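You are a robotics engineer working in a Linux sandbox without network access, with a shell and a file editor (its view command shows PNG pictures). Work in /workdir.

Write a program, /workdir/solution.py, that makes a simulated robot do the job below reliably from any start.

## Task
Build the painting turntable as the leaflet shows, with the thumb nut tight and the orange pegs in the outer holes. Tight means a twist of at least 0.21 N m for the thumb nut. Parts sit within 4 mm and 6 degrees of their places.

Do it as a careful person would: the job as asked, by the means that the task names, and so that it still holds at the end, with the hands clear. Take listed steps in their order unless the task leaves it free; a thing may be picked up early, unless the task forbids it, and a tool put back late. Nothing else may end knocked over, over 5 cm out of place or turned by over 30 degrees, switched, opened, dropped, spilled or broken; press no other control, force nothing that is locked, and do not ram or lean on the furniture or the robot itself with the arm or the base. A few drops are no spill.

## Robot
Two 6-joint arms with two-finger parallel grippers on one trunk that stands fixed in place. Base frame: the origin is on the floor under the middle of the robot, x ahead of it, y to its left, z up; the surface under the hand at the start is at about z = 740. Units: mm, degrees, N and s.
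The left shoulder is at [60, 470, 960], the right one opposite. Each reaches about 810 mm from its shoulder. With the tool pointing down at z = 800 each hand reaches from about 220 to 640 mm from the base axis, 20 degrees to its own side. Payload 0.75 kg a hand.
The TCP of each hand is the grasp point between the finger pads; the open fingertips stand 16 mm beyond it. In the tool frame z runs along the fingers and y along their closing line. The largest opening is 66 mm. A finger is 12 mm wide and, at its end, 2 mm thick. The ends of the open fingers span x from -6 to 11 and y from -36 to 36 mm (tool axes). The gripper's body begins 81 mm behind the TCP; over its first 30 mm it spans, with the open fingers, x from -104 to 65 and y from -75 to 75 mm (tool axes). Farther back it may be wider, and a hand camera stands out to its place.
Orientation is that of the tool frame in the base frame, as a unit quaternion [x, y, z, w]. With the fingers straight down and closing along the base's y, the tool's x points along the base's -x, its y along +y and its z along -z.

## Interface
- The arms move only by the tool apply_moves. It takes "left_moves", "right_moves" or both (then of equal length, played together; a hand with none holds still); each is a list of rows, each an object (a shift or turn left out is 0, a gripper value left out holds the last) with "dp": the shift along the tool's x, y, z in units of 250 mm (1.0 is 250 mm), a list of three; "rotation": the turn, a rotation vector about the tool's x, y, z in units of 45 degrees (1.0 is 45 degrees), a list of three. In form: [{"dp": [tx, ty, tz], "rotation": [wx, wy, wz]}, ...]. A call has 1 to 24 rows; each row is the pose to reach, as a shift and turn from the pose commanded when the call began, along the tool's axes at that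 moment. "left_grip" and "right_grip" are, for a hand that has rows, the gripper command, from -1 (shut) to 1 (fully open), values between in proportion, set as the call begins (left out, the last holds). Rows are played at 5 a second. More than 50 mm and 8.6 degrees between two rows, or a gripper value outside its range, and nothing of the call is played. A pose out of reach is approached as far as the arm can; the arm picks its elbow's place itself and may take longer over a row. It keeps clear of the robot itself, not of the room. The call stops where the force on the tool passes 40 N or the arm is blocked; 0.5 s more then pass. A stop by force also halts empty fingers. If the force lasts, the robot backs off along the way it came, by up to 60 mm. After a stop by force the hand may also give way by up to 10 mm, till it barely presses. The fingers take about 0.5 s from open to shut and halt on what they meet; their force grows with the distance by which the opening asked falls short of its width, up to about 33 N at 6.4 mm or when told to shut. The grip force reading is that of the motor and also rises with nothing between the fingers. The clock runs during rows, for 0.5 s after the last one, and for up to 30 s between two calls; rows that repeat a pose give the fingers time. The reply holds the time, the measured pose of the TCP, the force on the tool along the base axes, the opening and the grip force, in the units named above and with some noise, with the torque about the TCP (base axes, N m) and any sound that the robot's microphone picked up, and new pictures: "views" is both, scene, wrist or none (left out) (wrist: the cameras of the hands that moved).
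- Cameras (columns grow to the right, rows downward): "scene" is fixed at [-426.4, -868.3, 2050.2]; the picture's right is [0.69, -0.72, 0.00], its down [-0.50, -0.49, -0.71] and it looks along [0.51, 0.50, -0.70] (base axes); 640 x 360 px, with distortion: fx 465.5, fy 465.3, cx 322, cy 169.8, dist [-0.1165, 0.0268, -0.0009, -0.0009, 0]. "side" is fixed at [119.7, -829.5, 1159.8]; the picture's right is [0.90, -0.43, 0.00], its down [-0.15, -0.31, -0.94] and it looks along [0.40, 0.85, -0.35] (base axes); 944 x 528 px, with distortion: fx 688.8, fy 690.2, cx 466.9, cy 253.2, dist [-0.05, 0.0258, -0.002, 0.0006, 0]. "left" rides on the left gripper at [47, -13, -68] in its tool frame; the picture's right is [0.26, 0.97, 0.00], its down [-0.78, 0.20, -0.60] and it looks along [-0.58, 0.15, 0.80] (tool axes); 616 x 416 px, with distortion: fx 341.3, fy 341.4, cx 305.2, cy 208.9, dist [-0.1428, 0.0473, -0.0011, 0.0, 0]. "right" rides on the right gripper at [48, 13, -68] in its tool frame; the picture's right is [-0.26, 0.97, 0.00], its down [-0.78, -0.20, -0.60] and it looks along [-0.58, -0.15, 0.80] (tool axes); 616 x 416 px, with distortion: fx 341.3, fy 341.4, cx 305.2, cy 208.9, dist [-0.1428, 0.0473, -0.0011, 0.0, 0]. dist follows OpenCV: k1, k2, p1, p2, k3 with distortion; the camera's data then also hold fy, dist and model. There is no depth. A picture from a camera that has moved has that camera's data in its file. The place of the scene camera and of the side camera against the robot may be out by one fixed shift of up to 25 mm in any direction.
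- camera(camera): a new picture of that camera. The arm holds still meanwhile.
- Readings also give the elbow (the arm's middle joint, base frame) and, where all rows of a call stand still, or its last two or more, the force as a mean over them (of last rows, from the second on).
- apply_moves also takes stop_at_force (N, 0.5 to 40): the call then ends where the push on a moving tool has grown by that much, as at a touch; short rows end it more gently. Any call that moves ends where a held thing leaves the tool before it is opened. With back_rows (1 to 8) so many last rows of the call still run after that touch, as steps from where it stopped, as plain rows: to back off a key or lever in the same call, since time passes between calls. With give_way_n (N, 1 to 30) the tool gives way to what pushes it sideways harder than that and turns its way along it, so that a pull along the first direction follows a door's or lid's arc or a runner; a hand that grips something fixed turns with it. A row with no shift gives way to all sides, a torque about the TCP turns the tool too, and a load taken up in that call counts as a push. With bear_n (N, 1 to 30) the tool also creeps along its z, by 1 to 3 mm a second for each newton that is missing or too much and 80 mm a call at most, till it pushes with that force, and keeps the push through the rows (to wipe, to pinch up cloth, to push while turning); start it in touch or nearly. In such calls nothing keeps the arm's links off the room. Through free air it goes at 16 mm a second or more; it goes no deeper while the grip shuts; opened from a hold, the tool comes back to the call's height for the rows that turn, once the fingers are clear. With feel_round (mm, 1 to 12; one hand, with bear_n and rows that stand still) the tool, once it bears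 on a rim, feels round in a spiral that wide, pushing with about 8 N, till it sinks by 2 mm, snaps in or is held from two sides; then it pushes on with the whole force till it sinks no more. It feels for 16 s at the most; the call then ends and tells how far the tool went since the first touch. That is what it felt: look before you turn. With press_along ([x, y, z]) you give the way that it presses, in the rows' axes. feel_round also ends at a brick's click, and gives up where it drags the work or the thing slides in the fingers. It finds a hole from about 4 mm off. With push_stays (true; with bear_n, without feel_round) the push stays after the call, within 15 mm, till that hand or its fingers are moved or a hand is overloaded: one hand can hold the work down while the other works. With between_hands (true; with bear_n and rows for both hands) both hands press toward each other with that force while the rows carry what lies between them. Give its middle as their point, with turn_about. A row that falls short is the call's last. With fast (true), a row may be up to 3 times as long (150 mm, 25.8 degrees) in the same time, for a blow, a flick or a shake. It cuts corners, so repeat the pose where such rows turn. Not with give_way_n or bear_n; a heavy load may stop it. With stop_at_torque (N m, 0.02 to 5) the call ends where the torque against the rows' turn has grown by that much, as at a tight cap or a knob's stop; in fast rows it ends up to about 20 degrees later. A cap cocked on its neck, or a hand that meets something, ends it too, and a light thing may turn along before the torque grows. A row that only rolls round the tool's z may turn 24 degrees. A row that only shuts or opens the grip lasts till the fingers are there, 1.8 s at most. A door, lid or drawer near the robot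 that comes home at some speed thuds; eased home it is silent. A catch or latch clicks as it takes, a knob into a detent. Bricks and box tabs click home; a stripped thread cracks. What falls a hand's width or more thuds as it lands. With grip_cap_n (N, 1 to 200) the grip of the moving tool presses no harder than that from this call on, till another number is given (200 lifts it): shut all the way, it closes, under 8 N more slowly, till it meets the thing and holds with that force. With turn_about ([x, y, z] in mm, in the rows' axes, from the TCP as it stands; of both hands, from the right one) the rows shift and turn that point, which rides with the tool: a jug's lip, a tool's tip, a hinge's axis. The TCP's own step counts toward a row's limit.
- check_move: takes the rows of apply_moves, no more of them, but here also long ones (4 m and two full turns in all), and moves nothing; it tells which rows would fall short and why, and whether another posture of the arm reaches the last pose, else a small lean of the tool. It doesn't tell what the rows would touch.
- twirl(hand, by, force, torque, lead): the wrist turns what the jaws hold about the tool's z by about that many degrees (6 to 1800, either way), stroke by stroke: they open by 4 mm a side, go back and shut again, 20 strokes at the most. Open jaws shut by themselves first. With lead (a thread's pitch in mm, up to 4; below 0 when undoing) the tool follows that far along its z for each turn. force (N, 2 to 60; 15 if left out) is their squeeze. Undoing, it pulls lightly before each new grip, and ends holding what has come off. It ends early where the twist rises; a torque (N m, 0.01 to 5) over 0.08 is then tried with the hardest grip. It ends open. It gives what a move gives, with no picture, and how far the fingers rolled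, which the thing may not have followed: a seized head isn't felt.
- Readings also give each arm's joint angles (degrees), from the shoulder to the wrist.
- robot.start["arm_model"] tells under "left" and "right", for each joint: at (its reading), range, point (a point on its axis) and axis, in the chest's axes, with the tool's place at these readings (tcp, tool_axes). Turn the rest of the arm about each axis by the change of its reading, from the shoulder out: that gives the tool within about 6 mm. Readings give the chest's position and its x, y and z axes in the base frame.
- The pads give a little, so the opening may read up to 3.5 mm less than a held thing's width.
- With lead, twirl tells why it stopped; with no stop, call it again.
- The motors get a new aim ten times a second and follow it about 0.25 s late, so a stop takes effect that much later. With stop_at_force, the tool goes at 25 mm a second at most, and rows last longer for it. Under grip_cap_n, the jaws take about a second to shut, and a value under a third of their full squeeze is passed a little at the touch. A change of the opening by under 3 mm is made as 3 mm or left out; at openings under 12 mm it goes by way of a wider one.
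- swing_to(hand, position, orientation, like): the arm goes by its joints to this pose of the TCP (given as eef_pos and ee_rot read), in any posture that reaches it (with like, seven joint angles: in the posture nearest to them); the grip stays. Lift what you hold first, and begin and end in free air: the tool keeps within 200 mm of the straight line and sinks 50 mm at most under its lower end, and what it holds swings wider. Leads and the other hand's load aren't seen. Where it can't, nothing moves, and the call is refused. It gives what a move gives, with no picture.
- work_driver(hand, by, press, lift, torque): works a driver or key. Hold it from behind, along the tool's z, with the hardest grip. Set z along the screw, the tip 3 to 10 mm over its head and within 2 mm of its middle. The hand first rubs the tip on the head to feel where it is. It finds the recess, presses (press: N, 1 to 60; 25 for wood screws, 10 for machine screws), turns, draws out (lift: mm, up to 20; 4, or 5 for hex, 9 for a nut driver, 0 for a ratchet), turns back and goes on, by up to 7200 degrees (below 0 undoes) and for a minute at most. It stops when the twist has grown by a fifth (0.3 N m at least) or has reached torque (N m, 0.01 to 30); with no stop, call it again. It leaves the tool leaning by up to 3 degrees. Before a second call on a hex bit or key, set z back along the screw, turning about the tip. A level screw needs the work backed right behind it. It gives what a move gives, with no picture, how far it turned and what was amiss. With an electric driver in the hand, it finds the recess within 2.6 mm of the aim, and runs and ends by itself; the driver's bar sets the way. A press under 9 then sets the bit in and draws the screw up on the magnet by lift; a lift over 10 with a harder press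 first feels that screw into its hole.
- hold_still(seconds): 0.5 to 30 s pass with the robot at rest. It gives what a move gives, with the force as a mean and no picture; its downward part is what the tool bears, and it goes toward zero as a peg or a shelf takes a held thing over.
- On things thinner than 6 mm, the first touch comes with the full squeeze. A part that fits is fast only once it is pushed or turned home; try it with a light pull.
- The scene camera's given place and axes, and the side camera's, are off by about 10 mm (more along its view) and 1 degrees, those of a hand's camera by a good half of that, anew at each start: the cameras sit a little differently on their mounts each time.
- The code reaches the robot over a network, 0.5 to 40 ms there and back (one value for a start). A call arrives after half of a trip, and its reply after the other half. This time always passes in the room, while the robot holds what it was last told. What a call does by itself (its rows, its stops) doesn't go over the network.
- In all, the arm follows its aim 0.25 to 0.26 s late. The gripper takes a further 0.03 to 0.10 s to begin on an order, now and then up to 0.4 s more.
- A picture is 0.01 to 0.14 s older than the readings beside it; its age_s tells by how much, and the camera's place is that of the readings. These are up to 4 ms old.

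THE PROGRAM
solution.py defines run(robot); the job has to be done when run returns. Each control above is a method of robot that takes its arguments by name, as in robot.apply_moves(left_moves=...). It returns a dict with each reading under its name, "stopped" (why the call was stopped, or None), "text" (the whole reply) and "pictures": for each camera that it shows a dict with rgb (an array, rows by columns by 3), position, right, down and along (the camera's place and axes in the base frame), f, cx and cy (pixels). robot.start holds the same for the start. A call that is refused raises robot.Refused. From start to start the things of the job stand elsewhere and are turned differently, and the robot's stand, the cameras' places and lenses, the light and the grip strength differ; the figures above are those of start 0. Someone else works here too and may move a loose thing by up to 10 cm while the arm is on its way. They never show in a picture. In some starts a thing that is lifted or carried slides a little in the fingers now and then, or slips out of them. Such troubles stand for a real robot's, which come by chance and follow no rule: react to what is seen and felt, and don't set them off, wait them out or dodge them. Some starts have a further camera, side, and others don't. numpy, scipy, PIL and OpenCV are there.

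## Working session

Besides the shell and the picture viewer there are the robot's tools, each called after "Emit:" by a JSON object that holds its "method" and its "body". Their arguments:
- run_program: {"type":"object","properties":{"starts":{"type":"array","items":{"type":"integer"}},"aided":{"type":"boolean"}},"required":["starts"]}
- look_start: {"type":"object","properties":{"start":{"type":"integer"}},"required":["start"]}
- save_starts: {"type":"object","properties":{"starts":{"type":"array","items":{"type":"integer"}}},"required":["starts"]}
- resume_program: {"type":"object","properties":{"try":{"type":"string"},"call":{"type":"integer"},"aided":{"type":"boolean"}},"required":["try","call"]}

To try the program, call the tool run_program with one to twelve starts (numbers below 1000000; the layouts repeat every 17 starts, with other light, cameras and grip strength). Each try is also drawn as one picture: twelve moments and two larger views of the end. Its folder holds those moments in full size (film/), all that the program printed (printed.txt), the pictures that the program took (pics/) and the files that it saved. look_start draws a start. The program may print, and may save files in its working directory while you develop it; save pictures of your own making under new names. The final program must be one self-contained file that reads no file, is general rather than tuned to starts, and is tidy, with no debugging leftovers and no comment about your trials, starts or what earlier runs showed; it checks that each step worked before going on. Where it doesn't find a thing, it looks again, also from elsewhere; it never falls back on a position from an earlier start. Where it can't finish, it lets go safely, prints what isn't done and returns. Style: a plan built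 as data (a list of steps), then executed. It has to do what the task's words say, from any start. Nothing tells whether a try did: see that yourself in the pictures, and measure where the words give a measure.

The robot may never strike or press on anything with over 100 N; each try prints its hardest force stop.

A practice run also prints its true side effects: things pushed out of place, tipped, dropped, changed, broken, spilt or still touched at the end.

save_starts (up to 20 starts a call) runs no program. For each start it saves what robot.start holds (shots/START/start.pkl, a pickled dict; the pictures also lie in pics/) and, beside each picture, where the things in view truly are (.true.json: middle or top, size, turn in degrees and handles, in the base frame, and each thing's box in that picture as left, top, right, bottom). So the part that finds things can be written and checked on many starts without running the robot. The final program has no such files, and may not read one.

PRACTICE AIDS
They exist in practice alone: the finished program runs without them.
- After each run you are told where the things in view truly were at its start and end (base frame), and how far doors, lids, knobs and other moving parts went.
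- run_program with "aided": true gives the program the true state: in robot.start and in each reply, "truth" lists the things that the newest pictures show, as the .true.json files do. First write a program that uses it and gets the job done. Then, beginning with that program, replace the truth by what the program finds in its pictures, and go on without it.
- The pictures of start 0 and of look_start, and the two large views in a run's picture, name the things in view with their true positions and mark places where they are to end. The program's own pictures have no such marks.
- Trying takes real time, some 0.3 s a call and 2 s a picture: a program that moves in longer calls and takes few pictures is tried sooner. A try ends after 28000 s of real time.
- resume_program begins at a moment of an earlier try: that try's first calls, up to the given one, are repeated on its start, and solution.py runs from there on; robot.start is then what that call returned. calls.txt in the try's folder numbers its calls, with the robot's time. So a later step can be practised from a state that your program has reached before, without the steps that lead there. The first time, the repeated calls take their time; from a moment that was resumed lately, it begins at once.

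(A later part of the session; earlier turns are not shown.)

```bash
cd /workdir; wc -l src/*; cat src/a_geometry.py src/b_arm.py
```

```text
  100 src/a_geometry.py
  182 src/b_arm.py
  284 src/c_shapes.py
  245 src/d_picture.py
  124 src/e_calibration.py
  211 src/f_finding.py
  290 src/g_handling.py
  164 src/h_building.py
  180 src/i_fitting.py
 1780 total
"""Builds the painting turntable with two arms and their hand cameras.

The hands first calibrate themselves on the white base. The base is then drawn
into the reach of both arms, each part is found, taken, measured in the hand and
set in its place in the leaflet's order, and the finished turntable is slid back.
Lengths are in mm, angles in degrees and poses are 4 x 4 matrices.
"""
import itertools
from dataclasses import dataclass
from functools import lru_cache

import cv2
import numpy as np
from scipy.spatial import ConvexHull
from scipy.spatial.transform import Rotation

TABLE = 740.0
UP = np.array([0.0, 0.0, 1.0])
norm = np.linalg.norm
inv = np.linalg.inv


class Trouble(Exception):
    """A step has not worked."""


# ---------------------------------------------------------------- geometry

def shift(x=0.0, y=0.0, z=0.0):
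    pose = np.eye(4)
    pose[:3, 3] = x, y, z
    return pose


def turn(axis, degrees):
    """A turn about the x, y or z axis."""
    i, j = {'x': (1, 2), 'y': (2, 0), 'z': (0, 1)}[axis]
    c, s = np.cos(np.radians(degrees)), np.sin(np.radians(degrees))
    pose = np.eye(4)
    pose[i, i], pose[i, j], pose[j, i], pose[j, j] = c, -s, s, c
    return pose


def motion(step):
    """The pose of a shift and a rotation vector, six numbers."""
    pose = shift(*step[:3])
    pose[:3, :3] = cv2.Rodrigues(np.radians(np.asarray(step[3:6], float)))[0]
    return pose


def step_of(pose):
    """The inverse of motion."""
    return np.r_[pose[:3, 3], Rotation.from_matrix(pose[:3, :3]).as_rotvec(degrees=True)]


def put(pose, points):
    return np.asarray(points, float) @ pose[:3, :3].T + pose[:3, 3]


def at(pose):
    return pose[:3, 3]


def unit(vectors):
    vectors = np.asarray(vectors, float)
    return vectors / np.maximum(norm(vectors, axis=-1, keepdims=True), 1e-9)


def bearing_of(vector):
    return np.degrees(np.arctan2(vector[1], vector[0]))


def yaw_of(pose):
    return bearing_of(pose[:3, 0])


def lean_of(pose):
    return np.degrees(np.arccos(np.clip(pose[2, 2], -1, 1)))


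def wrap(degrees, period=360.0):
    return (degrees + period / 2) % period - period / 2


def lifted(pose, height):
    return shift(z=height) @ pose


def between(start, end, share):
    """The pose that lies this share of the straight way from start to end."""
    return start @ motion(step_of(inv(start) @ end) * share)


def spread(half, step):
    """Values from -half to half, through 0, about a step apart."""
    count = int(np.ceil(half / step - 1e-9))
    return np.linspace(-half, half, 2 * count + 1)


DOWN = turn('y', 180)


# ---------------------------------------------------------------- the arms

UPPER_ARM = np.array([59.55, 0.0, 300.0])
FOREARM, HAND = 300.0, 199.75
JOINT_LOW = np.array([-170.0, -95.0, 29.0, -150.0, 16.0, -169.0])
JOINT_HIGH = np.array([170.0, 66.5, 168.0, 150.0, 120.0, 169.0])
STIFFNESS = np.array([0.75, 4.6, 4.0, 0.25, 1.5, 0.2])    # N m per degree
FRICTION = np.array([0.12, 0.7, 0.25, 0.05, 0.1, 0.1])    # degrees that a joint trails
SAG = np.array([0.0, 0.2, 0.0, 0.0, 0.0, 0.0])
RUN_UP = np.array([0.5, 1.6, 1.0, 0.8, 0.8, 0.8])
TIP = np.array([2.4, 0.0, 16.0])
WIDEST = 66.0


class Arm:
    """One arm: its kinematics, its calibration and its moves.

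    Joint angles are kept as the motors read them; poses are true ones, that is
    with the calibrated offsets of the joints applied.
    """

    def __init__(self, robot, side):
        self.robot, self.side = robot, side
        start = robot.start
        self.shoulder = np.add(start['chest position'], start['arm_model'][side]['point'][1])
        self.sign = 1 if side == 'left' else -1
        self.offsets = np.zeros(6)
        self.bias = -SAG
        self.white = np.full(3, 190.0)
        self.read(start)
        self.start_afresh()
        self.load = None
        self.mount = inv(self.chain(self.joints)[-1]) @ camera_pose(start['pictures'][side])

    def start_afresh(self):
        self.command, self.goal = self.joints.copy(), self.joints.copy()
        self.heading = np.zeros(6)

    def chain(self, joints):
        """The frames of the shoulder, the elbow, the wrist and the tool."""
        shoulder = shift(*self.shoulder) @ turn('z', joints[0]) @ turn('y', joints[1])
        elbow = shoulder @ shift(*UPPER_ARM) @ turn('y', joints[2])
        wrist = elbow @ shift(z=FOREARM) @ turn('z', joints[3]) @ turn('y', joints[4])
        return shoulder, elbow, wrist, wrist @ shift(z=HAND) @ turn('z', joints[5])

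    def solve(self, pose):
        """The joint angles of a tool pose, elbow up; None where it is too far."""
        wrist = at(pose) - pose[:3, 2] * HAND - self.shoulder
        upper, crook = norm(UPPER_ARM), np.arctan2(UPPER_ARM[0], UPPER_ARM[2])
        cosine = (wrist @ wrist - upper ** 2 - FOREARM ** 2) / (2 * upper * FOREARM)
        if cosine > 1:
            return None
        bend = np.arccos(cosine)
        rise = np.arctan2(norm(wrist[:2]), wrist[2])
        rise -= np.arctan2(FOREARM * np.sin(bend), upper + FOREARM * np.cos(bend))
        waist = bearing_of(wrist)
        rest = (turn('z', waist) @ turn('y', np.degrees(rise + bend))).T @ pose
        return np.array([waist, np.degrees(rise - crook), np.degrees(bend + crook),
                         bearing_of(rest[:2, 2]), lean_of(rest),
                         bearing_of([-rest[2, 0], rest[2, 1]])])

    def pose_at(self, joints):
        return self.chain(joints + self.offsets)[-1]

    def joints_for(self, pose, slack=0.0):
        """The motor angles of a true pose; None outside the working range."""
        joints = self.solve(pose)
        if joints is None:
            return None
        joints = joints - self.offsets
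        inside = np.all(joints >= JOINT_LOW - slack) and np.all(joints <= JOINT_HIGH + slack)
        return joints if inside else None

    @property
    def pose(self):
        return self.pose_at(self.joints)

    def read(self, reply):
        pose = shift(*reply[self.side + '_eef_pos'])
        pose[:3, :3] = Rotation.from_quat(reply[self.side + '_ee_rot']).as_matrix()
        self.joints = self.solve(pose)
        self.width = reply[self.side + '_gripper_width']
        self.force = np.array(reply.get(self.side + '_mean force', reply[self.side + '_force']))
        self.reply = reply

    def play(self, commands, **options):
        """Sends joint commands as rows of tool poses."""
        for first in range(0, len(commands), 24):
            part = commands[first:first + 24]
            back = inv(self.chain(self.command)[-1])
            steps = [step_of(back @ self.chain(joints)[-1]) for joints in part]
            rows = [{'dp': list(s[:3] / 250), 'rotation': list(s[3:] / 45)} for s in steps]
            self.read(self.robot.apply_moves(**{self.side + '_moves': rows}, **options))
            self.command = part[-1]
            if self.reply['stopped'] or any('out of reach' in key for key in self.reply):
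                self.start_afresh()
                raise Trouble('the %s arm was stopped' % self.side)

    def rows_to(self, start, end, pace):
        """Joint commands from start to end, no more than pace mm apart."""
        for count in itertools.count(1):
            rows = np.linspace(start, end, count + 1)
            poses = [self.chain(joints)[-1] for joints in rows]
            steps = np.array([step_of(inv(a) @ b) for a, b in zip(poses, poses[1:])])
            if (norm(steps[:, :3], axis=1).max() <= pace
                    and norm(steps[:, 3:], axis=1).max() <= min(8.0, pace / 4)):
                return list(rows[1:])

    def aim(self, goal, noticed):
        """The command for a goal: it leads each joint by what that joint trails."""
        self.heading = np.where(np.abs(goal - self.goal) > noticed, np.sign(goal - self.goal), self.heading)
        self.goal = goal
        return goal + self.bias + self.heading * FRICTION

    def follow(self, waypoints, paces):
        rows = [self.command]
        for joints, pace in zip(waypoints, paces):
            rows += self.rows_to(rows[-1], self.aim(joints, 0.25), pace)
            rows.append(rows[-1])
        self.play(rows[1:])

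    def needed(self, pose):
        joints = self.joints_for(pose, slack=1.5)
        if joints is None:
            raise Trouble('a place is out of the reach of the %s arm' % self.side)
        return joints

    def yielding(self, force):
        """How far the commands must lead the soft joints to push with this force."""
        levers = [(at(self.pose_at(self.joints + 0.1 * nudge)) - at(self.pose)) / np.radians(0.1)
                  for nudge in np.eye(6)]
        return np.array(levers) @ force / 1000 / STIFFNESS

    def steer(self, pose, learn=0.0, force=(0, 0, 0), pace=6.0):
        """A short straight move, with a push on top; a share of its miss is made up from then on."""
        command = self.aim(self.needed(pose), 0.05) + self.yielding(force)
        self.play(self.rows_to(self.command, command, pace), give_way_n=30)
        self.bias = self.bias + learn * (self.goal - self.joints)
        trace(self, pose, learn, force)  # dbg

    def peck(self, pose, clear=0.0, learn=0.0):
        """Comes straight down on a pose, after a run-up that is done clear mm above it.

        The joints stick and slip on small corrections, but trail alike after like moves.
        """
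        heights = np.linspace(clear + 10, 0, int(np.ceil(clear / 5)) + 3)
        path = [self.needed(lifted(pose, height)) for height in heights]
        self.goal, self.heading = path[-1], np.where(path[-1] - path[-2] < -0.015, -1.0, 1.0)
        back = 0.4 * (path[0] - path[1]) - self.heading * RUN_UP
        rows = [joints + self.bias + self.heading * FRICTION
                for joints in [path[0] + back] * 2 + [path[0] + back / 2] + path]
        self.play(self.rows_to(self.command, rows[0], 12.0) + rows[1:], give_way_n=30)
        self.bias = self.bias + learn * (self.goal - self.joints)
        trace(self, pose, learn, 0)  # dbg

    def tug(self, pose):
        """Adds the way to a pose to the command, so that the pull grows until something gives."""
        self.play(self.rows_to(self.command, self.command + self.needed(pose) - self.joints, 6.0), give_way_n=30)

    def relax(self):
        """Stops pushing."""
        self.goal, self.heading = self.joints.copy(), np.zeros(6)
        self.steer(self.pose, pace=8.0)

    def miss(self, pose, point=TIP):
        return put(self.pose, point) - put(pose, point)

    def settle(self, pose, within=0.6, point=TIP):
        """Pecks until a point that rides with the tool comes down near enough its place."""
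        for learn in (0.9, 0.6, 0.5, 0.4, 0.4):
            self.peck(pose, learn=learn)
            if learn < 0.9 and norm(self.miss(pose, point) * (1, 1, 0.4)) < within:
                break

    def grip(self, width):
        self.play([self.command] * 3, **{self.side + '_grip': float(np.clip(2 * width / WIDEST - 1, -1, 1))})

    def look(self):
        self.play([self.command], views='wrist')
        return Picture(self)
```

```bash
cd /workdir; cat src/c_shapes.py src/d_picture.py
```

```text
# ---------------------------------------------------------------- shapes

MOST_FACES = 18
FAR = 30.0


def solid(corners):
    """The face planes of a convex body, padded to one length."""
    planes = np.unique(ConvexHull(corners).equations.round(5), axis=0)
    return planes[np.arange(MOST_FACES) % len(planes)]


def cuboid(xs, ys, zs):
    return np.array(list(itertools.product(xs, ys, zs)), float)


def ring(radius, z, count, x=0.0, y=0.0):
    angles = np.arange(count) * 2 * np.pi / count
    return np.c_[x + radius * np.cos(angles), y + radius * np.sin(angles), np.full(count, z)]


def distance_to(solids, points):
    """For each point, about how far it lies outside the nearest of the solids."""
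    return (solids[..., :3] @ points.T + solids[..., 3:]).max(1).min(0)


class Shape:
    """A rigid thing: convex solids, edges that a camera sees, and coloured spots."""

    def __init__(self, name, colour=None, spacing=2.0):
        self.name, self.colour, self.spacing = name, colour, spacing
        self.solids = np.zeros((0, MOST_FACES, 4))
        self.skin = np.zeros((0, 3))
        self.edges = np.zeros((0, 7))
        self.spots = np.zeros((0, 3))
        self.drums = []

    def body(self, corners):
        self.solids = np.r_[self.solids, [solid(corners)]]
        self.skin = np.r_[self.skin, corners]

    def samples(self, a, b, weight):
        a, b = np.array(a, float), np.array(b, float)
        count = max(1, round(norm(b - a) / self.spacing))
        points = a + (b - a) * (np.arange(count)[:, None] + 0.5) / count
        return np.c_[points, np.tile(np.r_[unit(b - a), weight], (count, 1))]

    def line(self, a, b, weight=1.0):
        self.edges = np.r_[self.edges, self.samples(a, b, weight)]

    def loop(self, corners, weight=1.0):
        for a, b in zip(corners, np.roll(corners, -1, 0)):
            self.line(a, b, weight)

    def rectangle(self, xs, ys, z, weight=1.0):
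        self.loop(cuboid(xs, ys, [z])[[0, 1, 3, 2]], weight)

    def circle(self, radius, z, x=0.0, y=0.0, weight=1.0):
        count = max(10, round(2 * np.pi * radius / self.spacing))
        tangents = np.cross(UP, ring(1, 0, count))
        self.edges = np.r_[self.edges, np.c_[ring(radius, z, count, x, y), tangents,
                                             np.full(count, weight)]]

    def block(self, xs, ys, zs, top=1.0, sides=0.5, bottom=0.5):
        self.body(cuboid(xs, ys, zs))
        self.rectangle(xs, ys, zs[1], top)
        self.rectangle(xs, ys, zs[0], bottom)
        for x, y in itertools.product(xs, ys):
            self.line((x, y, zs[0]), (x, y, zs[1]), sides)

    def drum(self, radius, zs, top=1.0, sides=1.0, bottom=1.0):
        self.body(np.r_[ring(radius, zs[0], 16), ring(radius, zs[1], 16)])
        self.circle(radius, zs[1], weight=top)
        self.circle(radius, zs[0], weight=bottom)
        self.drums.append((radius, zs, sides))

    def paint(self, *points):
        self.spots = np.vstack([self.spots, *points])

    def outline(self, eye):
        """The edge samples as seen from the eye: point, direction and weight."""
        edges = [self.edges]
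        for radius, zs, weight in self.drums:
            if norm(eye[:2]) > 1.5 * radius:
                half = np.degrees(np.arccos(radius / norm(eye[:2])))
                for angle in bearing_of(eye) + np.array([half, -half]):
                    ends = put(turn('z', angle), cuboid([radius], [0], zs))
                    edges.append(self.samples(*ends, weight))
        edges = np.vstack(edges)
        return edges[edges[:, 6] > 0]

    @property
    def size(self):
        return np.ptp(self.skin[:, :2], axis=0).max()

    def solids_at(self, pose):
        return self.solids @ inv(pose)

    def points_at(self, pose):
        return put(pose, np.r_[self.skin, self.edges[:, :3]])

    def gap_to(self, points):
        """How near these points, given in its own axes, come to it; FAR at the most."""
        near = np.all((points > self.skin.min(0) - FAR) & (points < self.skin.max(0) + FAR), axis=1)
        return min(distance_to(self.solids, points[near]).min(), FAR) if near.any() else FAR


BASE_HEIGHT, SOCKETS, PIN_HEIGHT = 28.0, 100.0, 29.0
BEARING_HEIGHT, HUB_BODY, HUB_HEIGHT = 9.0, 26.0, 48.0
ARM_HEIGHT, OUTER_HOLE = 12.0, 72.0
PEG_PIN, PEG_COLLAR, PEG_HEIGHT = 10.0, 16.0, 33.0
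NUT_HEIGHT = 16.0
POST_HEIGHT = 96.0
PANEL_HALF, PANEL_HEIGHT = 94.0, 80.0
STRIP_HEIGHT = 17.0


def base_shape():
    """Its origin is the middle of the top face; the other parts' is at the bottom."""
    shape = Shape('base', 'grey', 5.0)
    shape.block((-120, 120), (-120, 120), (-BASE_HEIGHT, 0), sides=0, bottom=0.2)
    for x, y in itertools.product((-SOCKETS, SOCKETS), repeat=2):
        shape.rectangle((x - 12, x + 12), (y - 12, y + 12), 0)
    shape.spacing = 2.0
    shape.drum(4.9, (0, PIN_HEIGHT - 3), top=0, bottom=0.5)
    return shape


def bearing_shape():
    shape = Shape('bearing', 'red')
    shape.drum(15, (0, 9), top=0.5, sides=0.2, bottom=0.2)
    shape.circle(12.5, 9)
    shape.circle(8, 9)
    shape.paint(ring(10.3, 9, 20))
    return shape


def hub_shape():
    shape = Shape('hub', 'grey', 2.5)
    shape.drum(29, (0, HUB_BODY), sides=0.2, bottom=0.2)
    shape.spacing = 2.0
    shape.drum(4, (HUB_BODY, HUB_HEIGHT), top=0.3, sides=0.7, bottom=0.5)
    for x, y in itertools.product((-16, 16), repeat=2):
        shape.block((x - 4, x + 4), (y - 4, y + 4), (HUB_BODY, HUB_BODY + 8), 0.6, 0.6, 0.6)
    shape.paint(ring(26, HUB_BODY, 20), ring(12, HUB_BODY, 8))
    return shape


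def cross_arm_shape():
    """With its notch up."""
    shape = Shape('cross arm', 'wood', 3.0)
    for sign in (-1, 1):
        xs = sorted((sign * 11.3, sign * 85))
        shape.block(xs, (-11, 11), (0, ARM_HEIGHT), top=0, sides=0.4, bottom=0)
        shape.line((sign * 11.3, -11, ARM_HEIGHT), (sign * 11.3, 11, ARM_HEIGHT), 0.6)
        for z in (0, ARM_HEIGHT):
            shape.line((sign * 85, -11, z), (sign * 85, 11, z))
            shape.circle(3.6, z, sign * 46, weight=0.8)
            shape.circle(3.6, z, sign * OUTER_HOLE, weight=0.8)
            shape.paint(cuboid(sign * np.array([18, 28, 36, 55, 63, 81]), (-7, 7), [z]))
        shape.line((-85, sign * 11, 0), (85, sign * 11, 0))
        for y in (-11, 11):
            shape.line((xs[0], y, ARM_HEIGHT), (xs[1], y, ARM_HEIGHT))
    shape.block((-11.3, 11.3), (-11, 11), (0, 6), top=0.4, sides=0, bottom=0)
    shape.circle(4.6, 0)
    shape.circle(4.6, 6, weight=0.6)
    return shape


def nut_shape():
    shape = Shape('thumb nut', 'black')
    rims = [put(turn('z', 15), ring(16, z, 12)) for z in (0, NUT_HEIGHT)]
    shape.body(np.vstack(rims))
    shape.drums.append((15.8, (0, NUT_HEIGHT), 0.5))
    for rim, weight in zip(rims, (0.5, 1.0)):
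        shape.loop(rim, weight)
        shape.circle(4.2, rim[0, 2], weight=0.7)
    shape.paint(ring(11, NUT_HEIGHT, 14), ring(11, 0, 14), ring(15.5, NUT_HEIGHT / 2, 12))
    return shape


def peg_shape():
    shape = Shape('peg', 'orange', 1.5)
    shape.drum(2.9, (0, PEG_PIN), top=0, sides=0.7, bottom=0.3)
    shape.drum(9, (PEG_PIN, PEG_COLLAR), top=0.7)
    shape.drum(6.5, (PEG_COLLAR, PEG_HEIGHT), bottom=0.3)
    shape.paint(ring(4, PEG_HEIGHT, 6), ring(9, 13, 10), ring(7.7, PEG_COLLAR, 8),
                ring(6.5, 21, 8), ring(6.5, 29, 8))
    return shape


def strip_shape():
    shape = Shape('peg strip', 'wood', 4.0)
    shape.block((-95, 95), (-20, 20), (0, STRIP_HEIGHT))
    for x in (-67.5, -22.5, 22.5, 67.5):
        shape.circle(3.6, STRIP_HEIGHT, x, weight=0.5)
    shape.paint(cuboid(np.linspace(-88, 88, 9), (-15, 15), [STRIP_HEIGHT]))
    return shape


def post_shape():
    shape = Shape('post', 'grey', 1.8)
    shape.body(cuboid((-10, 10), (-10, 10), (0, POST_HEIGHT)))
    side = [(10, -10, 0), (10, -2.3, 0), (5, -2.3, 0), (5, 2.3, 0), (10, 2.3, 0)]
    section = np.vstack([put(turn('z', angle), side) for angle in (0, 90, 180, 270)])
    shape.loop(section + UP * POST_HEIGHT)
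    shape.loop(section, 0.6)
    shape.spacing = 5.0
    for x, y, _ in section[np.abs(section).max(1) > 9]:
        shape.line((x, y, 0), (x, y, POST_HEIGHT), 0.7)
    shape.paint(*[cuboid((-r, r), (-r, r), (0, POST_HEIGHT)) for r in (2, 5, 8)])
    return shape


def panel_shape():
    shape = Shape('panel', 'blue', 4.0)
    shape.body(cuboid((-PANEL_HALF, PANEL_HALF), (-1.5, 1.5), (0, PANEL_HEIGHT)))
    for y in (-1.5, 1.5):
        for z, weight in ((0, 0.15), (PANEL_HEIGHT, 1.0)):
            shape.line((4 - PANEL_HALF, y, z), (PANEL_HALF - 4, y, z), weight)
        for x in (-PANEL_HALF, PANEL_HALF):
            shape.line((x, y, 4), (x, y, PANEL_HEIGHT - 4), 0.7)
    shape.paint(cuboid(np.linspace(-88, 88, 9), (-1.5, 1.5), (20, 50, 75)))
    return shape


def leaflet_shape():
    """Its origin is the middle of the sheet's lower edge."""
    shape = Shape('leaflet', 'grey', 8.0)
    foot, top = cuboid([0], (-210, 210), [0]), cuboid([148.5], (210, -210), [257.2])
    shape.loop(np.r_[foot, top])
    shape.body(np.r_[foot, top, top * (1, 1, 0)])
    return shape


def block_shape(name, xs, ys, zs, spacing):
    shape = Shape(name, spacing=spacing)
    shape.block(xs, ys, zs)
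    return shape


def finger_pieces(width, side):
    """The corners of the convex pieces of one finger, in the tool's axes."""
    sections = [((-2.5, 7.5), (-0.2, 1.3), 15.8), ((-10, 11.9), (1.8, 10.4), -5),
                ((-21, 18), (4.5, 23.5), -34), ((-30, 28), (6, 30), -50),
                ((-22, 22), (6, 30), -76)]
    slices = [cuboid(xs, side * (np.array(ys) + width / 2), [z]) for xs, ys, z in sections]
    return [np.r_[a, b] for a, b in zip(slices, slices[1:])]


def fingertips_shape(width):
    shape = Shape('fingertips', spacing=1.2)
    for side in (-1, 1):
        outline = np.array([(-13.4, 2.9, -15), (-2.4, -0.2, 15.8), (7.5, -0.2, 15.8),
                            (7.5, 1.2, 15.8), (11.7, 10.3, -5)])
        outline[:, 1] = side * (outline[:, 1] + width / 2)
        for a, b, weight in zip(outline, outline[1:], (0.3, 2.0, 0.0, 0.6)):
            shape.line(a, b, weight)
    return shape


@lru_cache(None)
def hand_shape(width):
    """The fingers, the rail, both camera housings and the wrist."""
    shape = Shape('hand', spacing=7.0)
    pieces = finger_pieces(width, -1) + finger_pieces(width, 1)
    pieces += [cuboid((-24, 24), (-77, 77), (-100, -76)), cuboid((20, 65), (-24, 24), (-95, -72)),
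               cuboid((-118, -40), (-26, 26), (-140, -97)), cuboid((-40, 40), (-40, 40), (-230, -100))]
    for corners in pieces:
        shape.body(corners)
        for i, j in itertools.combinations(range(8), 2):
            if i ^ j in (1, 2, 4):
                shape.line(corners[i], corners[j])
    return shape


BASE, BEARING, HUB, CROSS_ARM = base_shape(), bearing_shape(), hub_shape(), cross_arm_shape()
NUT, PEG, STRIP, POST, PANEL = nut_shape(), peg_shape(), strip_shape(), post_shape(), panel_shape()
LEAFLET = leaflet_shape()
RACK = block_shape('rack', (-72, 72), (-73, 73), (0, 28), 12.0)
STAND = block_shape('robot stand', (-300, 178), (-700, 700), (0, 98), 500.0)
NO_SOLIDS = np.zeros((0, MOST_FACES, 4))


# ---------------------------------------------------------------- pictures

COLOUR_MIX = np.array([[0.33, 0.34, 0.33], [0.8, -0.8, 0.0], [0.0, -0.6, 0.6]], np.float32)

# The ranges of log(red / green), log(blue / green) and brightness, against the base's white.
COLOURS = {
    'red': ((0.6, 9), (-0.45, 0.3), (0.2, 9)),
    'orange': ((0.5, 9), (-9, -0.4), (0.15, 9)),
    'wood': ((0.05, 0.58), (-9, -0.17), (0.2, 9)),
    'grey': ((-0.1, 0.12), (-0.08, 0.2), (0.2, 9)),
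    'black': ((-0.16, 0.3), (-0.3, 0.4), (-1, 0.33)),
    'blue': ((-9, -0.05), (0.18, 9), (0.0, 9)),
}


def camera_pose(picture):
    u, _, v = np.linalg.svd(np.array([picture['right'], picture['down'], picture['along']]).T)
    pose = shift(*picture['position'])
    pose[:3, :3] = u @ v
    return pose


def sample(image, pixels):
    """The image at these pixels, given as rows by columns by 2; 0 outside it."""
    pixels = np.asarray(pixels, np.float32)
    return cv2.remap(image, pixels[..., 0], pixels[..., 1], cv2.INTER_LINEAR)


def cover(mask, pixels):
    """Clears the convex patch of a mask that these pixels span."""
    cv2.fillConvexPoly(mask, cv2.convexHull(np.clip(pixels, -9999, 9999).round().astype(np.int32)), 0)


class Picture:
    """A picture of a hand camera, with the arm's state when it was taken."""

    def __init__(self, arm):
        data = arm.reply['pictures'][arm.side]
        self.arm, self.joints, self.width = arm, arm.joints.copy(), arm.width
        self.rgb = np.ascontiguousarray(data['rgb'])
        self.focal = np.array([data['f'], data.get('fy', data['f'])])
        self.centre = np.array([data['cx'], data['cy']])
        self.distortion = data.get('dist', np.zeros(5))
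        self.place()

    def place(self, hide_fingers=True):
        """Sets the camera's pose and the fingers' mask from the calibration."""
        self.tool = self.arm.pose_at(self.joints)
        self.pose = self.tool @ self.arm.mount
        Picture.grain.cache_clear()
        free = np.ones(self.rgb.shape[:2], np.uint8)
        if hide_fingers:
            for side in (-1, 1):
                for corners in finger_pieces(self.width, side)[:3]:
                    cover(free, self.project(put(self.tool, corners), reach=1.1))
        self.free = cv2.erode(free, np.ones((5, 5)), borderValue=0)

    def project(self, points, reach=2.0):
        local = (points - at(self.pose)) @ self.pose[:3, :3]
        flat = local[..., :2] / np.maximum(local[..., 2:], 3.0)
        x, y = flat[..., 0], flat[..., 1]
        k1, k2, p1, p2, _ = self.distortion
        r = np.minimum(x * x + y * y, reach)
        skew = np.stack([2 * p1 * x * y + p2 * (r + 2 * x * x),
                         2 * p2 * x * y + p1 * (r + 2 * y * y)], -1)
        flat = flat * (1 + k1 * r + k2 * r * r)[..., None] + skew * (r < reach)[..., None]
        return flat * self.focal + self.centre

    def scale(self, point):
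        """Pixels to the mm at this point."""
        return self.focal[0] / max(norm(point - at(self.pose)), 30.0)

    def in_view(self, points):
        return sample(self.free, self.project(points)[None])[0] > 0

    def unblocked(self, points, solids):
        """Whether the camera's ray to each point misses all the solids."""
        if not len(solids):
            return np.ones(len(points), bool)
        eye = at(self.pose)
        outside = (solids[..., :3] @ eye + solids[..., 3] + 0.3)[..., None]
        slope = solids[..., :3] @ (points - eye).T
        share = -outside / np.where(np.abs(slope) < 1e-9, 1e-9, slope)
        enters = np.where(slope < 0, share, 0).max(1)
        leaves = np.where(slope >= 0, share, 1).min(1)
        return ~(enters < np.minimum(leaves, 1)).any(0)

    @lru_cache(6)
    def mixed(self):
        return cv2.GaussianBlur(self.rgb.astype(np.float32) @ COLOUR_MIX.T, (0, 0), 0.6)

    @lru_cache(16)
    def grain(self, blur):
        """How clear an edge is at each pixel, times (cos, sin) of twice its direction."""
        if blur:
            return cv2.GaussianBlur(self.grain(0), (0, 0), blur) * np.float32(0.8 + 0.4 * blur)
        level = 8 * (self.mixed()[..., :1] + 25)
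        gx, gy = cv2.Sobel(self.mixed(), -1, 1, 0) / level, cv2.Sobel(self.mixed(), -1, 0, 1) / level
        total = np.ones(3, np.float32)
        xx, yy, xy = (gx * gx) @ total, (gy * gy) @ total, (gx * gy) @ total
        return np.dstack([xx - yy, 2 * xy]) * (self.free / (xx + yy + 0.05 ** 2))[..., None]

    @lru_cache(24)
    def colour(self, name):
        """How well each pixel has the named colour, from 0 to 1."""
        smooth = cv2.GaussianBlur(self.rgb, (0, 0), 0.8)
        red, green, blue = cv2.split(smooth / self.arm.white.astype(np.float32) + 0.02)
        measures = np.log(red / green), np.log(blue / green), np.maximum(np.maximum(red, green), blue)
        share = self.free.astype(np.float32)
        for values, (low, high), soft in zip(measures, COLOURS[name], (0.08, 0.08, 0.1)):
            share *= np.clip(0.5 + np.minimum(values - low, high - values) / soft, 0, 1)
        if name == 'grey':
            share[smooth.min(2) > 235] = 1
        return share

    def edge_near(self, pixels, normals, reach):
        """How far along each normal the best edge lies, and whether there is one."""
        steps = np.arange(-reach - 1.5, reach + 1.6, 0.5)
        lines = pixels[:, None] + steps[:, None] * normals[:, None]
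        along = normals[:, None, ::-1] * (1, -1)
        profile = sum(sample(self.mixed(), lines + k * along) for k in (-1, 0, 1)) / 3
        change = norm(profile[:, 4:] - profile[:, :-4], axis=2)
        clear = (change / (profile[:, 2:-2, 0] + 25))[:, 1:-1]
        before, here, after = change[:, :-2], change[:, 1:-1], change[:, 2:]
        peak = (here >= before) & (here > after) & (here > 5) & (clear > 0.06)
        peak &= sample(self.free, lines[:, 3:-3]) > 0
        steps = steps[3:-3]
        merit = peak * np.sqrt(np.minimum(clear, 0.6)) * np.exp(-(steps / reach) ** 2)
        best = np.arange(len(pixels)), merit.argmax(1)
        bend = np.minimum(before[best] - 2 * here[best] + after[best], -1e-6)
        return steps[best[1]] + 0.25 * (before[best] - after[best]) / bend, merit[best] > 0


class Sight:
    """What one picture can show of a shape at a pose, and how that shifts with the pose."""

    def __init__(self, picture, shape, pose, others=NO_SOLIDS):
        self.picture, self.shape = picture, shape
        edges = shape.outline(put(inv(pose), at(picture.pose)))
        points = put(pose, np.r_[edges[:, :3], shape.spots])
        seen = picture.unblocked(points, shape.solids_at(pose))
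        self.whole = edges[seen[:len(edges)], 6].sum()
        seen &= picture.in_view(points)
        if seen.any():
            seen[seen] = picture.unblocked(points[seen], others)
        self.edges, self.spots = edges[seen[:len(edges)]], shape.spots[seen[len(edges):]]
        self.weights = self.edges[:, 6]

    def trace(self, points, pose, pivot):
        """The points' pixels, and their change with a small step in the pivot's axes."""
        points = put(pose, points)
        moved = self.picture.project(points + 0.1 * np.r_[[[0, 0, 0]], pivot[:3, :3].T][:, None])
        slopes = (moved[1:] - moved[0]).transpose(1, 2, 0) / 0.1
        turns = np.radians(np.cross(put(inv(pivot), points)[:, None], slopes))
        return moved[0], np.concatenate([slopes, turns], 2)

    def trace_edges(self, pose, pivot):
        pixels, slopes = self.trace(self.edges[:, :3], pose, pivot)
        along = np.einsum('nij,nj->ni', slopes[..., :3], self.edges[:, 3:6] @ (inv(pivot) @ pose)[:3, :3].T)
        return pixels, unit(along[:, ::-1] * (1, -1)), slopes


@dataclass
class Fit:
    pose: np.ndarray
    match: float          # the share of the visible edges that were found where expected
    seen: float           # the share of the edges that the best picture could show
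    tint: float           # how well the spots have the shape's colour
    certainty: np.ndarray  # the information matrix of a step in the pivot's axes

    def good(self, match=0.5, seen=0.2, tint=0.4):
        return self.match >= match and self.seen >= seen and self.tint >= tint


def grid(**halves):
    """Steps on a grid; each named axis has its half range and spacing."""
    axes = [spread(*halves[name]) if name in halves else [0.0]
            for name in ('x', 'y', 'z', 'rx', 'ry', 'rz')]
    return np.array(list(itertools.product(*axes)))


def seek(shape, poses, pictures, steps, fineness, others=NO_SOLIDS, pivot=None):
    """The best of the poses, each tried with all the small steps, and its score."""
    best = -np.inf, poses[0]
    for pose in poses:
        frame = shift(*at(pose)) if pivot is None else pivot
        lines, spots, weight, count = np.zeros(len(steps)), np.zeros(len(steps)), 15.0, 3.0
        for picture in pictures:
            sight = Sight(picture, shape, pose, others)
            if len(sight.edges) < 5:
                continue
            blur = 2.0 ** np.clip(round(np.log2(0.6 * fineness * picture.scale(at(pose)))), 0, 3)
            pixels, normals, slopes = sight.trace_edges(pose, frame)
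            wanted = np.c_[normals[:, 0] ** 2 - normals[:, 1] ** 2, 2 * normals.prod(1)]
            grain = sample(picture.grain(blur), pixels + np.tensordot(steps, slopes, (1, 2)))
            lines += np.minimum((grain * wanted).sum(2), 0.8) @ sight.weights
            weight += sight.weights.sum()
            if len(sight.spots):
                pixels, slopes = sight.trace(sight.spots, pose, frame)
                spots += sample(picture.colour(shape.colour),
                                pixels + np.tensordot(steps, slopes, (1, 2))).sum(1)
                count += len(pixels)
        scores = lines / weight + 0.5 * spots / count
        if scores.max() > best[0]:
            best = scores.max(), frame @ motion(steps[scores.argmax()]) @ inv(frame) @ pose
    return best[1], best[0]


def refine(views, pose, doubt, others=NO_SOLIDS, pivot=None, reach=2.0):
    """Draws a pose onto the edges in the views, which are pairs of picture and shape.

    doubt is how far the pose may be out along and about the pivot's axes; reach is
    how far, in mm, the edges are first looked for.
    """
    pivot = shift(*at(pose)) if pivot is None else pivot
    prior, step, start = np.diag(1 / np.square(doubt)), np.zeros(6), pose
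    for share in (1.0, 0.7, 0.5, 0.3, 0.0, 0.0):
        if share in (1.0, 0.3):
            sights = [Sight(picture, shape, pose, others) for picture, shape in views]
            sights = [sight for sight in sights if len(sight.edges) >= 5]
        if not sights:
            return Fit(start, 0.0, 0.0, 0.0, np.zeros((6, 6)))
        found = []
        for sight in sights:
            pixels, normals, slopes = sight.trace_edges(pose, pivot)
            span = round(max(2.0, share * reach * sight.picture.scale(at(pivot))))
            offsets, there = sight.picture.edge_near(pixels, normals, span)
            found.append(np.c_[np.einsum('ni,nij->nj', normals, slopes), offsets,
                               there * sight.weights, np.full(len(pixels), 0.4 * span)])
        rows, offsets, weights, width = np.split(np.vstack(found), [6, 7, 8], 1)
        change = np.zeros(6)
        for _ in range(4):
            misses = offsets - rows @ change[:, None]
            weighted = rows * weights / (1 + (misses / width) ** 2) ** 2
            certainty = weighted.T @ rows
            change = np.linalg.solve(certainty + prior, weighted.T @ offsets[:, 0] - prior @ step)
        step += change
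        pose = pivot @ motion(step) @ inv(pivot) @ start
    tints = [sample(s.picture.colour(s.shape.colour), s.picture.project(put(pose, s.spots))[None])[0]
             for s in sights if len(s.spots)]
    return Fit(pose, weights[np.abs(misses) < 1.2].sum() / sum(s.weights.sum() for s in sights),
               max(s.weights.sum() / s.whole for s in sights),
               np.concatenate(tints).mean() if tints else 1.0, certainty)
```

```bash
cd /workdir; cat src/e_calibration.py src/f_finding.py
```

```text
# ---------------------------------------------------------------- calibration

def carried(pose):
    """Takes a small step in a frame at this pose to the same step in the outer axes."""
    turned = pose[:3, :3]
    lever = np.radians(np.cross(at(pose), turned.T).T)
    return np.block([[turned, lever], [np.zeros((3, 3)), turned]])


class Calibration:
    """Finds each joint's offset and each camera's mount from the fingers and the base."""

    JOINT_DOUBT = [1.2, 1.0, 1.0, 2.5, 2.5, 2.5]
    MOUNT_DOUBT = [7.0, 7.0, 7.0, 0.8, 0.8, 0.8]
    BASE_DOUBT = [60.0, 60.0, 2.0, 6.0]
    STRAY = np.array([0.35, 0.35, 0.35, 0.06, 0.06, 0.06])

    def __init__(self, arms):
        self.arms = arms
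        self.given = [arm.mount.copy() for arm in arms]
        self.values = np.zeros(12 * len(arms))
        self.doubts = np.tile(self.JOINT_DOUBT + self.MOUNT_DOUBT, len(arms))
        self.places = []
        self.sightings = {}

    def new_place(self, pose):
        """The base stands somewhere else from now on."""
        self.places.append(shift(*pose[:2, 3], TABLE + BASE_HEIGHT) @ turn('z', yaw_of(pose)))
        self.values = np.r_[self.values, np.zeros(4)]
        self.doubts = np.r_[self.doubts, self.BASE_DOUBT]

    def base(self, place=-1, values=None):
        values = (self.values if values is None else values)[12 * len(self.arms):].reshape(-1, 4)
        return shift(*values[place, :3]) @ self.places[place] @ turn('z', values[place, 3])

    def note(self, key, picture, place, fit, stray):
        """Keeps where the camera was against the base (or the fingers: place None)."""
        to_camera = carried(inv(picture.pose) @ fit.pose)
        spread_ = to_camera @ inv(fit.certainty + 1e-3 * np.eye(6)) @ to_camera.T
        weight = np.linalg.cholesky(inv(spread_ + np.diag(stray ** 2))).T
        self.sightings[key] = (self.arms.index(picture.arm), picture.joints, place,
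                               inv(picture.pose) @ fit.pose, weight)

    def see_fingers(self, pictures):
        arm = pictures[0].arm
        for picture in pictures:
            picture.place(hide_fingers=False)
            picture.pose = arm.mount.copy()
        pose = np.eye(4)
        if arm.side not in self.sightings:
            shape, first = fingertips_shape(pictures[0].width), pictures[:1]
            for half, fineness in ((21.0, 1.5), (3.0, 0.5)):
                steps = grid(x=(half, fineness), y=(half, fineness))
                depths = [shift(z=z) @ pose for z in spread(half, 2 * fineness)]
                pose, _ = seek(shape, depths, first, steps, fineness, pivot=np.eye(4))
        views = [(picture, fingertips_shape(picture.width)) for picture in pictures]
        fit = refine(views, pose, [3, 3, 3, 1, 0.5, 1.5], pivot=pose, reach=1.5)
        if fit.match > 0.5:
            self.note(arm.side, pictures[0], None, fit, np.array([0.1, 0.1, 0.1, 0.05, 0.05, 0.05]))
            self.solve()
        for picture in pictures:
            picture.place()
        return fit.match > 0.5

    def see_base(self, picture, swing):
        """Fits the base, which may seem to be out by this many degrees."""
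        picture.place()
        pose = self.base()
        while swing > 0.5:
            fineness = max(swing / 12, 0.2)
            steps = grid(rx=(swing, fineness), ry=(swing, fineness))
            middle = shift(*at(pose))
            depths = [between(middle, shift(*at(picture.pose)), share) @ inv(middle) @ pose @ turn('z', yaw)
                      for share in spread(swing / 250, 0.02) for yaw in spread(swing / 2, 2.0)]
            pose, _ = seek(BASE, depths, [picture], steps, 5 * fineness, pivot=picture.pose)
            doubt = [10, 10, 10, swing / 2, swing / 2, swing / 2]
            pose = refine([(picture, BASE)], pose, doubt, pivot=pose, reach=10 * fineness).pose
            swing /= 4
        fit = refine([(picture, BASE)], pose, [5, 5, 5, 2, 2, 2], pivot=pose, reach=2.5)
        self.sightings.pop(tuple(picture.joints), None)
        if fit.good(0.6, 0.25):
            self.note(tuple(picture.joints), picture, len(self.places) - 1, fit, self.STRAY)
            self.solve()
        return fit

    def agrees(self, picture):
        misses = dict(zip(self.sightings, self.misses(self.values)))
        return norm(misses.get(tuple(picture.joints), np.inf)) < 6.5

    def see_white(self, pictures):
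        points = put(self.base(), cuboid(spread(75, 30), spread(75, 30), [0]))
        colours = [sample(picture.rgb, picture.project(points[picture.in_view(points)])[None])[0]
                   for picture in pictures if picture.in_view(points).any()]
        colours = np.vstack(colours).astype(float)
        colours = colours[colours.max(1) <= np.percentile(colours.max(1), 40)]
        pictures[0].arm.white = colours.mean(0) * 1.05

    def misses(self, values):
        result = []
        for index, joints, place, seen, weight in self.sightings.values():
            own = values[12 * index:12 * index + 12]
            camera = self.given[index] @ motion(own[6:])
            if place is not None:
                tool = self.arms[index].chain(joints + own[:6])[-1]
                camera = inv(self.base(place, values)) @ tool @ camera
            result.append(weight @ step_of(seen @ camera))
        return np.array(result)

    def solve(self):
        for _ in range(2):
            misses = self.misses(self.values)
            slopes = np.stack([(self.misses(self.values + 0.01 * nudge) - misses) / 0.01
                               for nudge in np.eye(len(self.values))], 2)
            change = np.zeros(len(self.values))
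            for tolerance in (1e6, 100, 30, 10, 4, 4):
                trust = 1 / (1 + np.square(misses + slopes @ change).mean(1) / tolerance)
                normal = np.einsum('n,nij,nik->jk', trust, slopes, slopes) + np.diag(self.doubts ** -2)
                pull = np.einsum('n,nij,ni->j', trust, slopes, misses) + self.values / self.doubts ** 2
                change = -np.linalg.solve(normal, pull)
            self.values = self.values + change
        for arm, given, own in zip(self.arms, self.given, np.split(self.values, [12, 24])):
            arm.offsets, arm.mount = own[:6], given @ motion(own[6:])


# ---------------------------------------------------------------- the parts

def turns(period, step):
    return [turn('z', angle) for angle in np.arange(0, period, step)]


@dataclass(eq=False)
class Kind:
    """How parts of one kind are found and held."""
    shape: Shape
    count: int
    side: str          # the arm on whose side they lie
    top: float         # the height at which their colour shows from above
    patch: tuple       # the length and width of that patch
    stances: list      # the ways in which one may rest on the table under the patch
    alike: list = ()   # the turns after which it is the same
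    width: float = 0   # between the fingers
    spots: list = ()   # where the fingertips may come down to, facing along y


AS_IS = [np.eye(4)]
ROUND = turns(360, 15)
FLIPPED = shift(z=ARM_HEIGHT) @ turn('x', 180)
PEG_LYING = shift(z=8.9) @ turn('y', 98.5) @ shift(z=-PEG_HEIGHT / 2)

STRIPS = Kind(STRIP, 1, 'right', STRIP_HEIGHT, (190, 40), AS_IS)
CROSS_ARMS = Kind(CROSS_ARM, 2, 'right', ARM_HEIGHT, (170, 22), AS_IS + [FLIPPED],
                  turns(360, 180), 22, [side @ shift(-34, 0, 2.5) for side in AS_IS + [FLIPPED]])
HUBS = Kind(HUB, 1, 'right', HUB_BODY, (58, 58), turns(90, 10),
            turns(360, 90), 58, [yaw @ shift(z=10) for yaw in turns(90, 15)])
BEARINGS = Kind(BEARING, 1, 'right', 9, (25, 25), AS_IS, ROUND, 30, [shift(z=1.5)])
NUTS = Kind(NUT, 1, 'right', NUT_HEIGHT, (31, 31), turns(30, 10), turns(360, 30), 31, [shift(-2.4, 0, 4)])
PEGS = Kind(PEG, 4, 'right', 20, (18, 18),
            AS_IS + [shift(z=7)] + [yaw @ PEG_LYING for yaw in turns(360, 20)],
            ROUND, 13, [shift(z=PEG_COLLAR + 2.5)])
PANELS = Kind(PANEL, 4, 'left', 8 + PANEL_HEIGHT, (188, 5), [shift(z=8)],
              turns(360, 180), 3, [shift(z=PANEL_HEIGHT - 25)])
POSTS = Kind(POST, 4, 'left', POST_HEIGHT, (20, 20), turns(90, 10),
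             turns(360, 90), 20, [shift(z=POST_HEIGHT - 25)])
KINDS = {kind.shape: kind for kind in (STRIPS, CROSS_ARMS, HUBS, BEARINGS, NUTS, PEGS, PANELS, POSTS)}
TURNING = (HUB, CROSS_ARM, NUT, PEG)


@dataclass(eq=False)
class Thing:
    shape: Shape
    pose: np.ndarray
    fitted: bool = False

    @property
    def kind(self):
        return KINDS[self.shape]

    @property
    def middle(self):
        return put(self.pose, (self.shape.skin.min(0) + self.shape.skin.max(0)) / 2)


class Bench:
    """What is known to stand on the table."""

    def __init__(self):
        self.base = Thing(BASE, shift(550, 0, TABLE + BASE_HEIGHT), fitted=True)
        self.things = [self.base, Thing(STAND, shift(z=TABLE))]

    def loose(self, shape):
        return [thing for thing in self.things if thing.shape is shape and not thing.fitted]

    def fitted(self, shape):
        return [thing for thing in self.things if thing.shape is shape and thing.fitted]

    def move_base(self, pose):
        change = pose @ inv(self.base.pose)
        for thing in self.things:
            if thing.fitted:
                thing.pose = change @ thing.pose

    def spin(self, degrees):
        """The hub has turned, with all that it carries."""
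        change = self.base.pose @ turn('z', degrees) @ inv(self.base.pose)
        for shape in TURNING:
            for thing in self.fitted(shape):
                thing.pose = change @ thing.pose

    def solids(self, *without):
        """All that can hide a thing from a camera."""
        return np.vstack([NO_SOLIDS] + [thing.shape.solids_at(thing.pose) for thing in self.things
                                        if thing not in without and thing.shape not in (RACK, STAND)])

    def clearance(self, shape, pose, without=()):
        """How near a shape at this pose comes to the things on the table."""
        gap = FAR
        for thing in self.things:
            if thing not in without:
                relative = inv(thing.pose) @ pose
                gap = min(gap, thing.shape.gap_to(shape.points_at(relative)),
                          shape.gap_to(thing.shape.points_at(inv(relative))))
        return gap


# ---------------------------------------------------------------- finding things

CELL = 2.0
AREAS = {'right': ((200, 840), (-560, 170)), 'left': ((200, 860), (90, 560))}


def patch_filter(patch, yaw):
    """Answers to a patch of this size and turn that stands out from its surroundings."""
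    offsets = np.arange(-(patch[0] // 4) - 6, patch[0] // 4 + 7) * CELL
    x, y, _ = np.abs(put(turn('z', -yaw), cuboid(offsets, offsets, [0]))).T
    outside = np.hypot(x, y) - patch[0] / 2
    if patch[0] != patch[1]:
        outside = np.maximum(x - patch[0] / 2, y - patch[1] / 2)
    inner, rim = outside <= 0, (outside > 2) & (outside < 10)
    return np.float32(inner / inner.sum() - rim / rim.sum()).reshape(len(offsets), -1)


def candidates(kind, pictures, known):
    """The likeliest places of a kind, from its colour as seen from above."""
    xs, ys = [np.arange(*span, CELL) for span in AREAS[kind.side]]
    points = np.dstack(np.meshgrid(xs, ys, [TABLE + kind.top], indexing='ij'))
    total, weight = 0.0, 0.05
    for picture in pictures:
        unexplained = np.ones_like(picture.free)
        for thing in known:
            if thing.shape.colour == kind.shape.colour and thing.shape is not kind.shape:
                cover(unexplained, picture.project(thing.shape.points_at(thing.pose)))
        pixels = picture.project(points)
        sharpness = (300 / norm(points - at(picture.pose), axis=2)) ** 4
        sharpness *= sample(cv2.erode(unexplained, np.ones((5, 5))), pixels)
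        total = total + sharpness * sample(picture.colour(kind.shape.colour), pixels)
        weight = weight + sharpness * sample(picture.free, pixels)
    plan = np.float32(total / weight)
    yaws = [0] if kind.patch[0] == kind.patch[1] else np.arange(0, 180, min(4, kind.patch[1] / 2))
    best, best_yaw = np.full(plan.shape, -1.0), np.zeros(plan.shape)
    for yaw in yaws:
        answer = cv2.filter2D(plan, -1, patch_filter(kind.patch, yaw))
        best_yaw[answer > best] = yaw
        best = np.maximum(best, answer)
    for _ in range(kind.count + 4):
        cell = np.unravel_index(best.argmax(), best.shape)
        if best[cell] < 0.1:
            return
        place = shift(*points[cell][:2], TABLE) @ turn('z', best_yaw[cell])
        local = np.abs(put(inv(place), points))
        best[(local[..., 0] < kind.patch[0] / 2 + 8) & (local[..., 1] < kind.patch[1] / 2 + 8)] = -1
        yield place


def best_views(shape, pose, pictures, others, count=4):
    def worth(picture):
        sight = Sight(picture, shape, pose, others)
        return sight.weights.sum() / max(sight.whole, 1) * picture.scale(at(pose))
    return sorted(pictures, key=worth, reverse=True)[:count]


RESTING = [3, 3, 1, 0.01, 0.01, 5]


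def examine(shape, stances, pictures, others, half, swing=4.0, doubt=RESTING):
    """The best fit of a resting thing within half mm and swing degrees of one of the stances."""
    def steps(pose, half, swing, fineness):
        if shape in (BEARING, PEG) and abs(pose[2, 2]) > 0.9:
            swing = 0.0
        return grid(x=(half, fineness), y=(half, fineness), rz=(swing, 100 / shape.size * fineness))

    pictures = best_views(shape, stances[0], pictures, others)
    rough = sorted((seek(shape, [pose], pictures, steps(pose, half, swing, 2.0), 2.0, others)
                    for pose in stances), key=lambda found: -found[1])
    fits = []
    for pose, score in rough[:3]:
        if score > 0.8 * rough[0][1] or not fits:
            pose, _ = seek(shape, [pose], pictures, steps(pose, 3, 500 / shape.size, 1.0), 1.0, others)
            fits.append(refine([(picture, shape) for picture in pictures], pose, doubt, others, reach=1.5))
    return max(fits, key=lambda fit: (fit.match + 0.3 * fit.tint) * min(1, fit.seen / 0.4))


def find(kind, pictures, bench):
    """Adds the missing parts of a kind to the bench; returns places that may hide more."""
    doubtful = []
    for place in candidates(kind, pictures, bench.things):
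        known = [thing for thing in bench.things if thing.shape is kind.shape]
        if len(known) == kind.count:
            break
        spot = at(place) + UP * (kind.top - 2)
        if any(thing.shape.gap_to(put(inv(thing.pose), [spot])) < 6 for thing in known):
            continue
        others = bench.solids()
        stances = [place @ stance for stance in kind.stances]
        stances = [pose for pose in stances if distance_to(others, Thing(kind.shape, pose).middle[None]) > 0]
        if stances:
            swing = 4.0 if kind.patch[0] != kind.patch[1] else 0.0
            fit = examine(kind.shape, stances, pictures, others, 8.0, swing)
            thing = Thing(kind.shape, fit.pose)
            note('  find', kind.shape.name, fit)  # dbg
            if fit.good(0.56, 0.3, 0.3) and all(norm(thing.middle - other.middle) > 14 for other in known):
                bench.things.append(thing)
            elif fit.tint > 0.3:
                doubtful.append((fit.match + 0.3 * fit.tint, spot))
    return [spot for _, spot in sorted(doubtful, key=lambda entry: -entry[0])]


def find_leaflet(pictures, bench):
    middle = shift(165, 0, 6 - BASE_HEIGHT) @ bench.base.pose
    pictures = best_views(LEAFLET, middle, pictures, bench.solids(), 6)
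    pose, _ = seek(LEAFLET, [shift(y=y) @ middle for y in spread(100, 50)], pictures,
                   grid(x=(48, 4), y=(28, 4), rz=(9, 1.5)), 4.0, bench.solids())
    return refine([(picture, LEAFLET) for picture in pictures], pose, [5, 5, 1, 0.01, 1, 3],
                  bench.solids(), reach=5.0)
```

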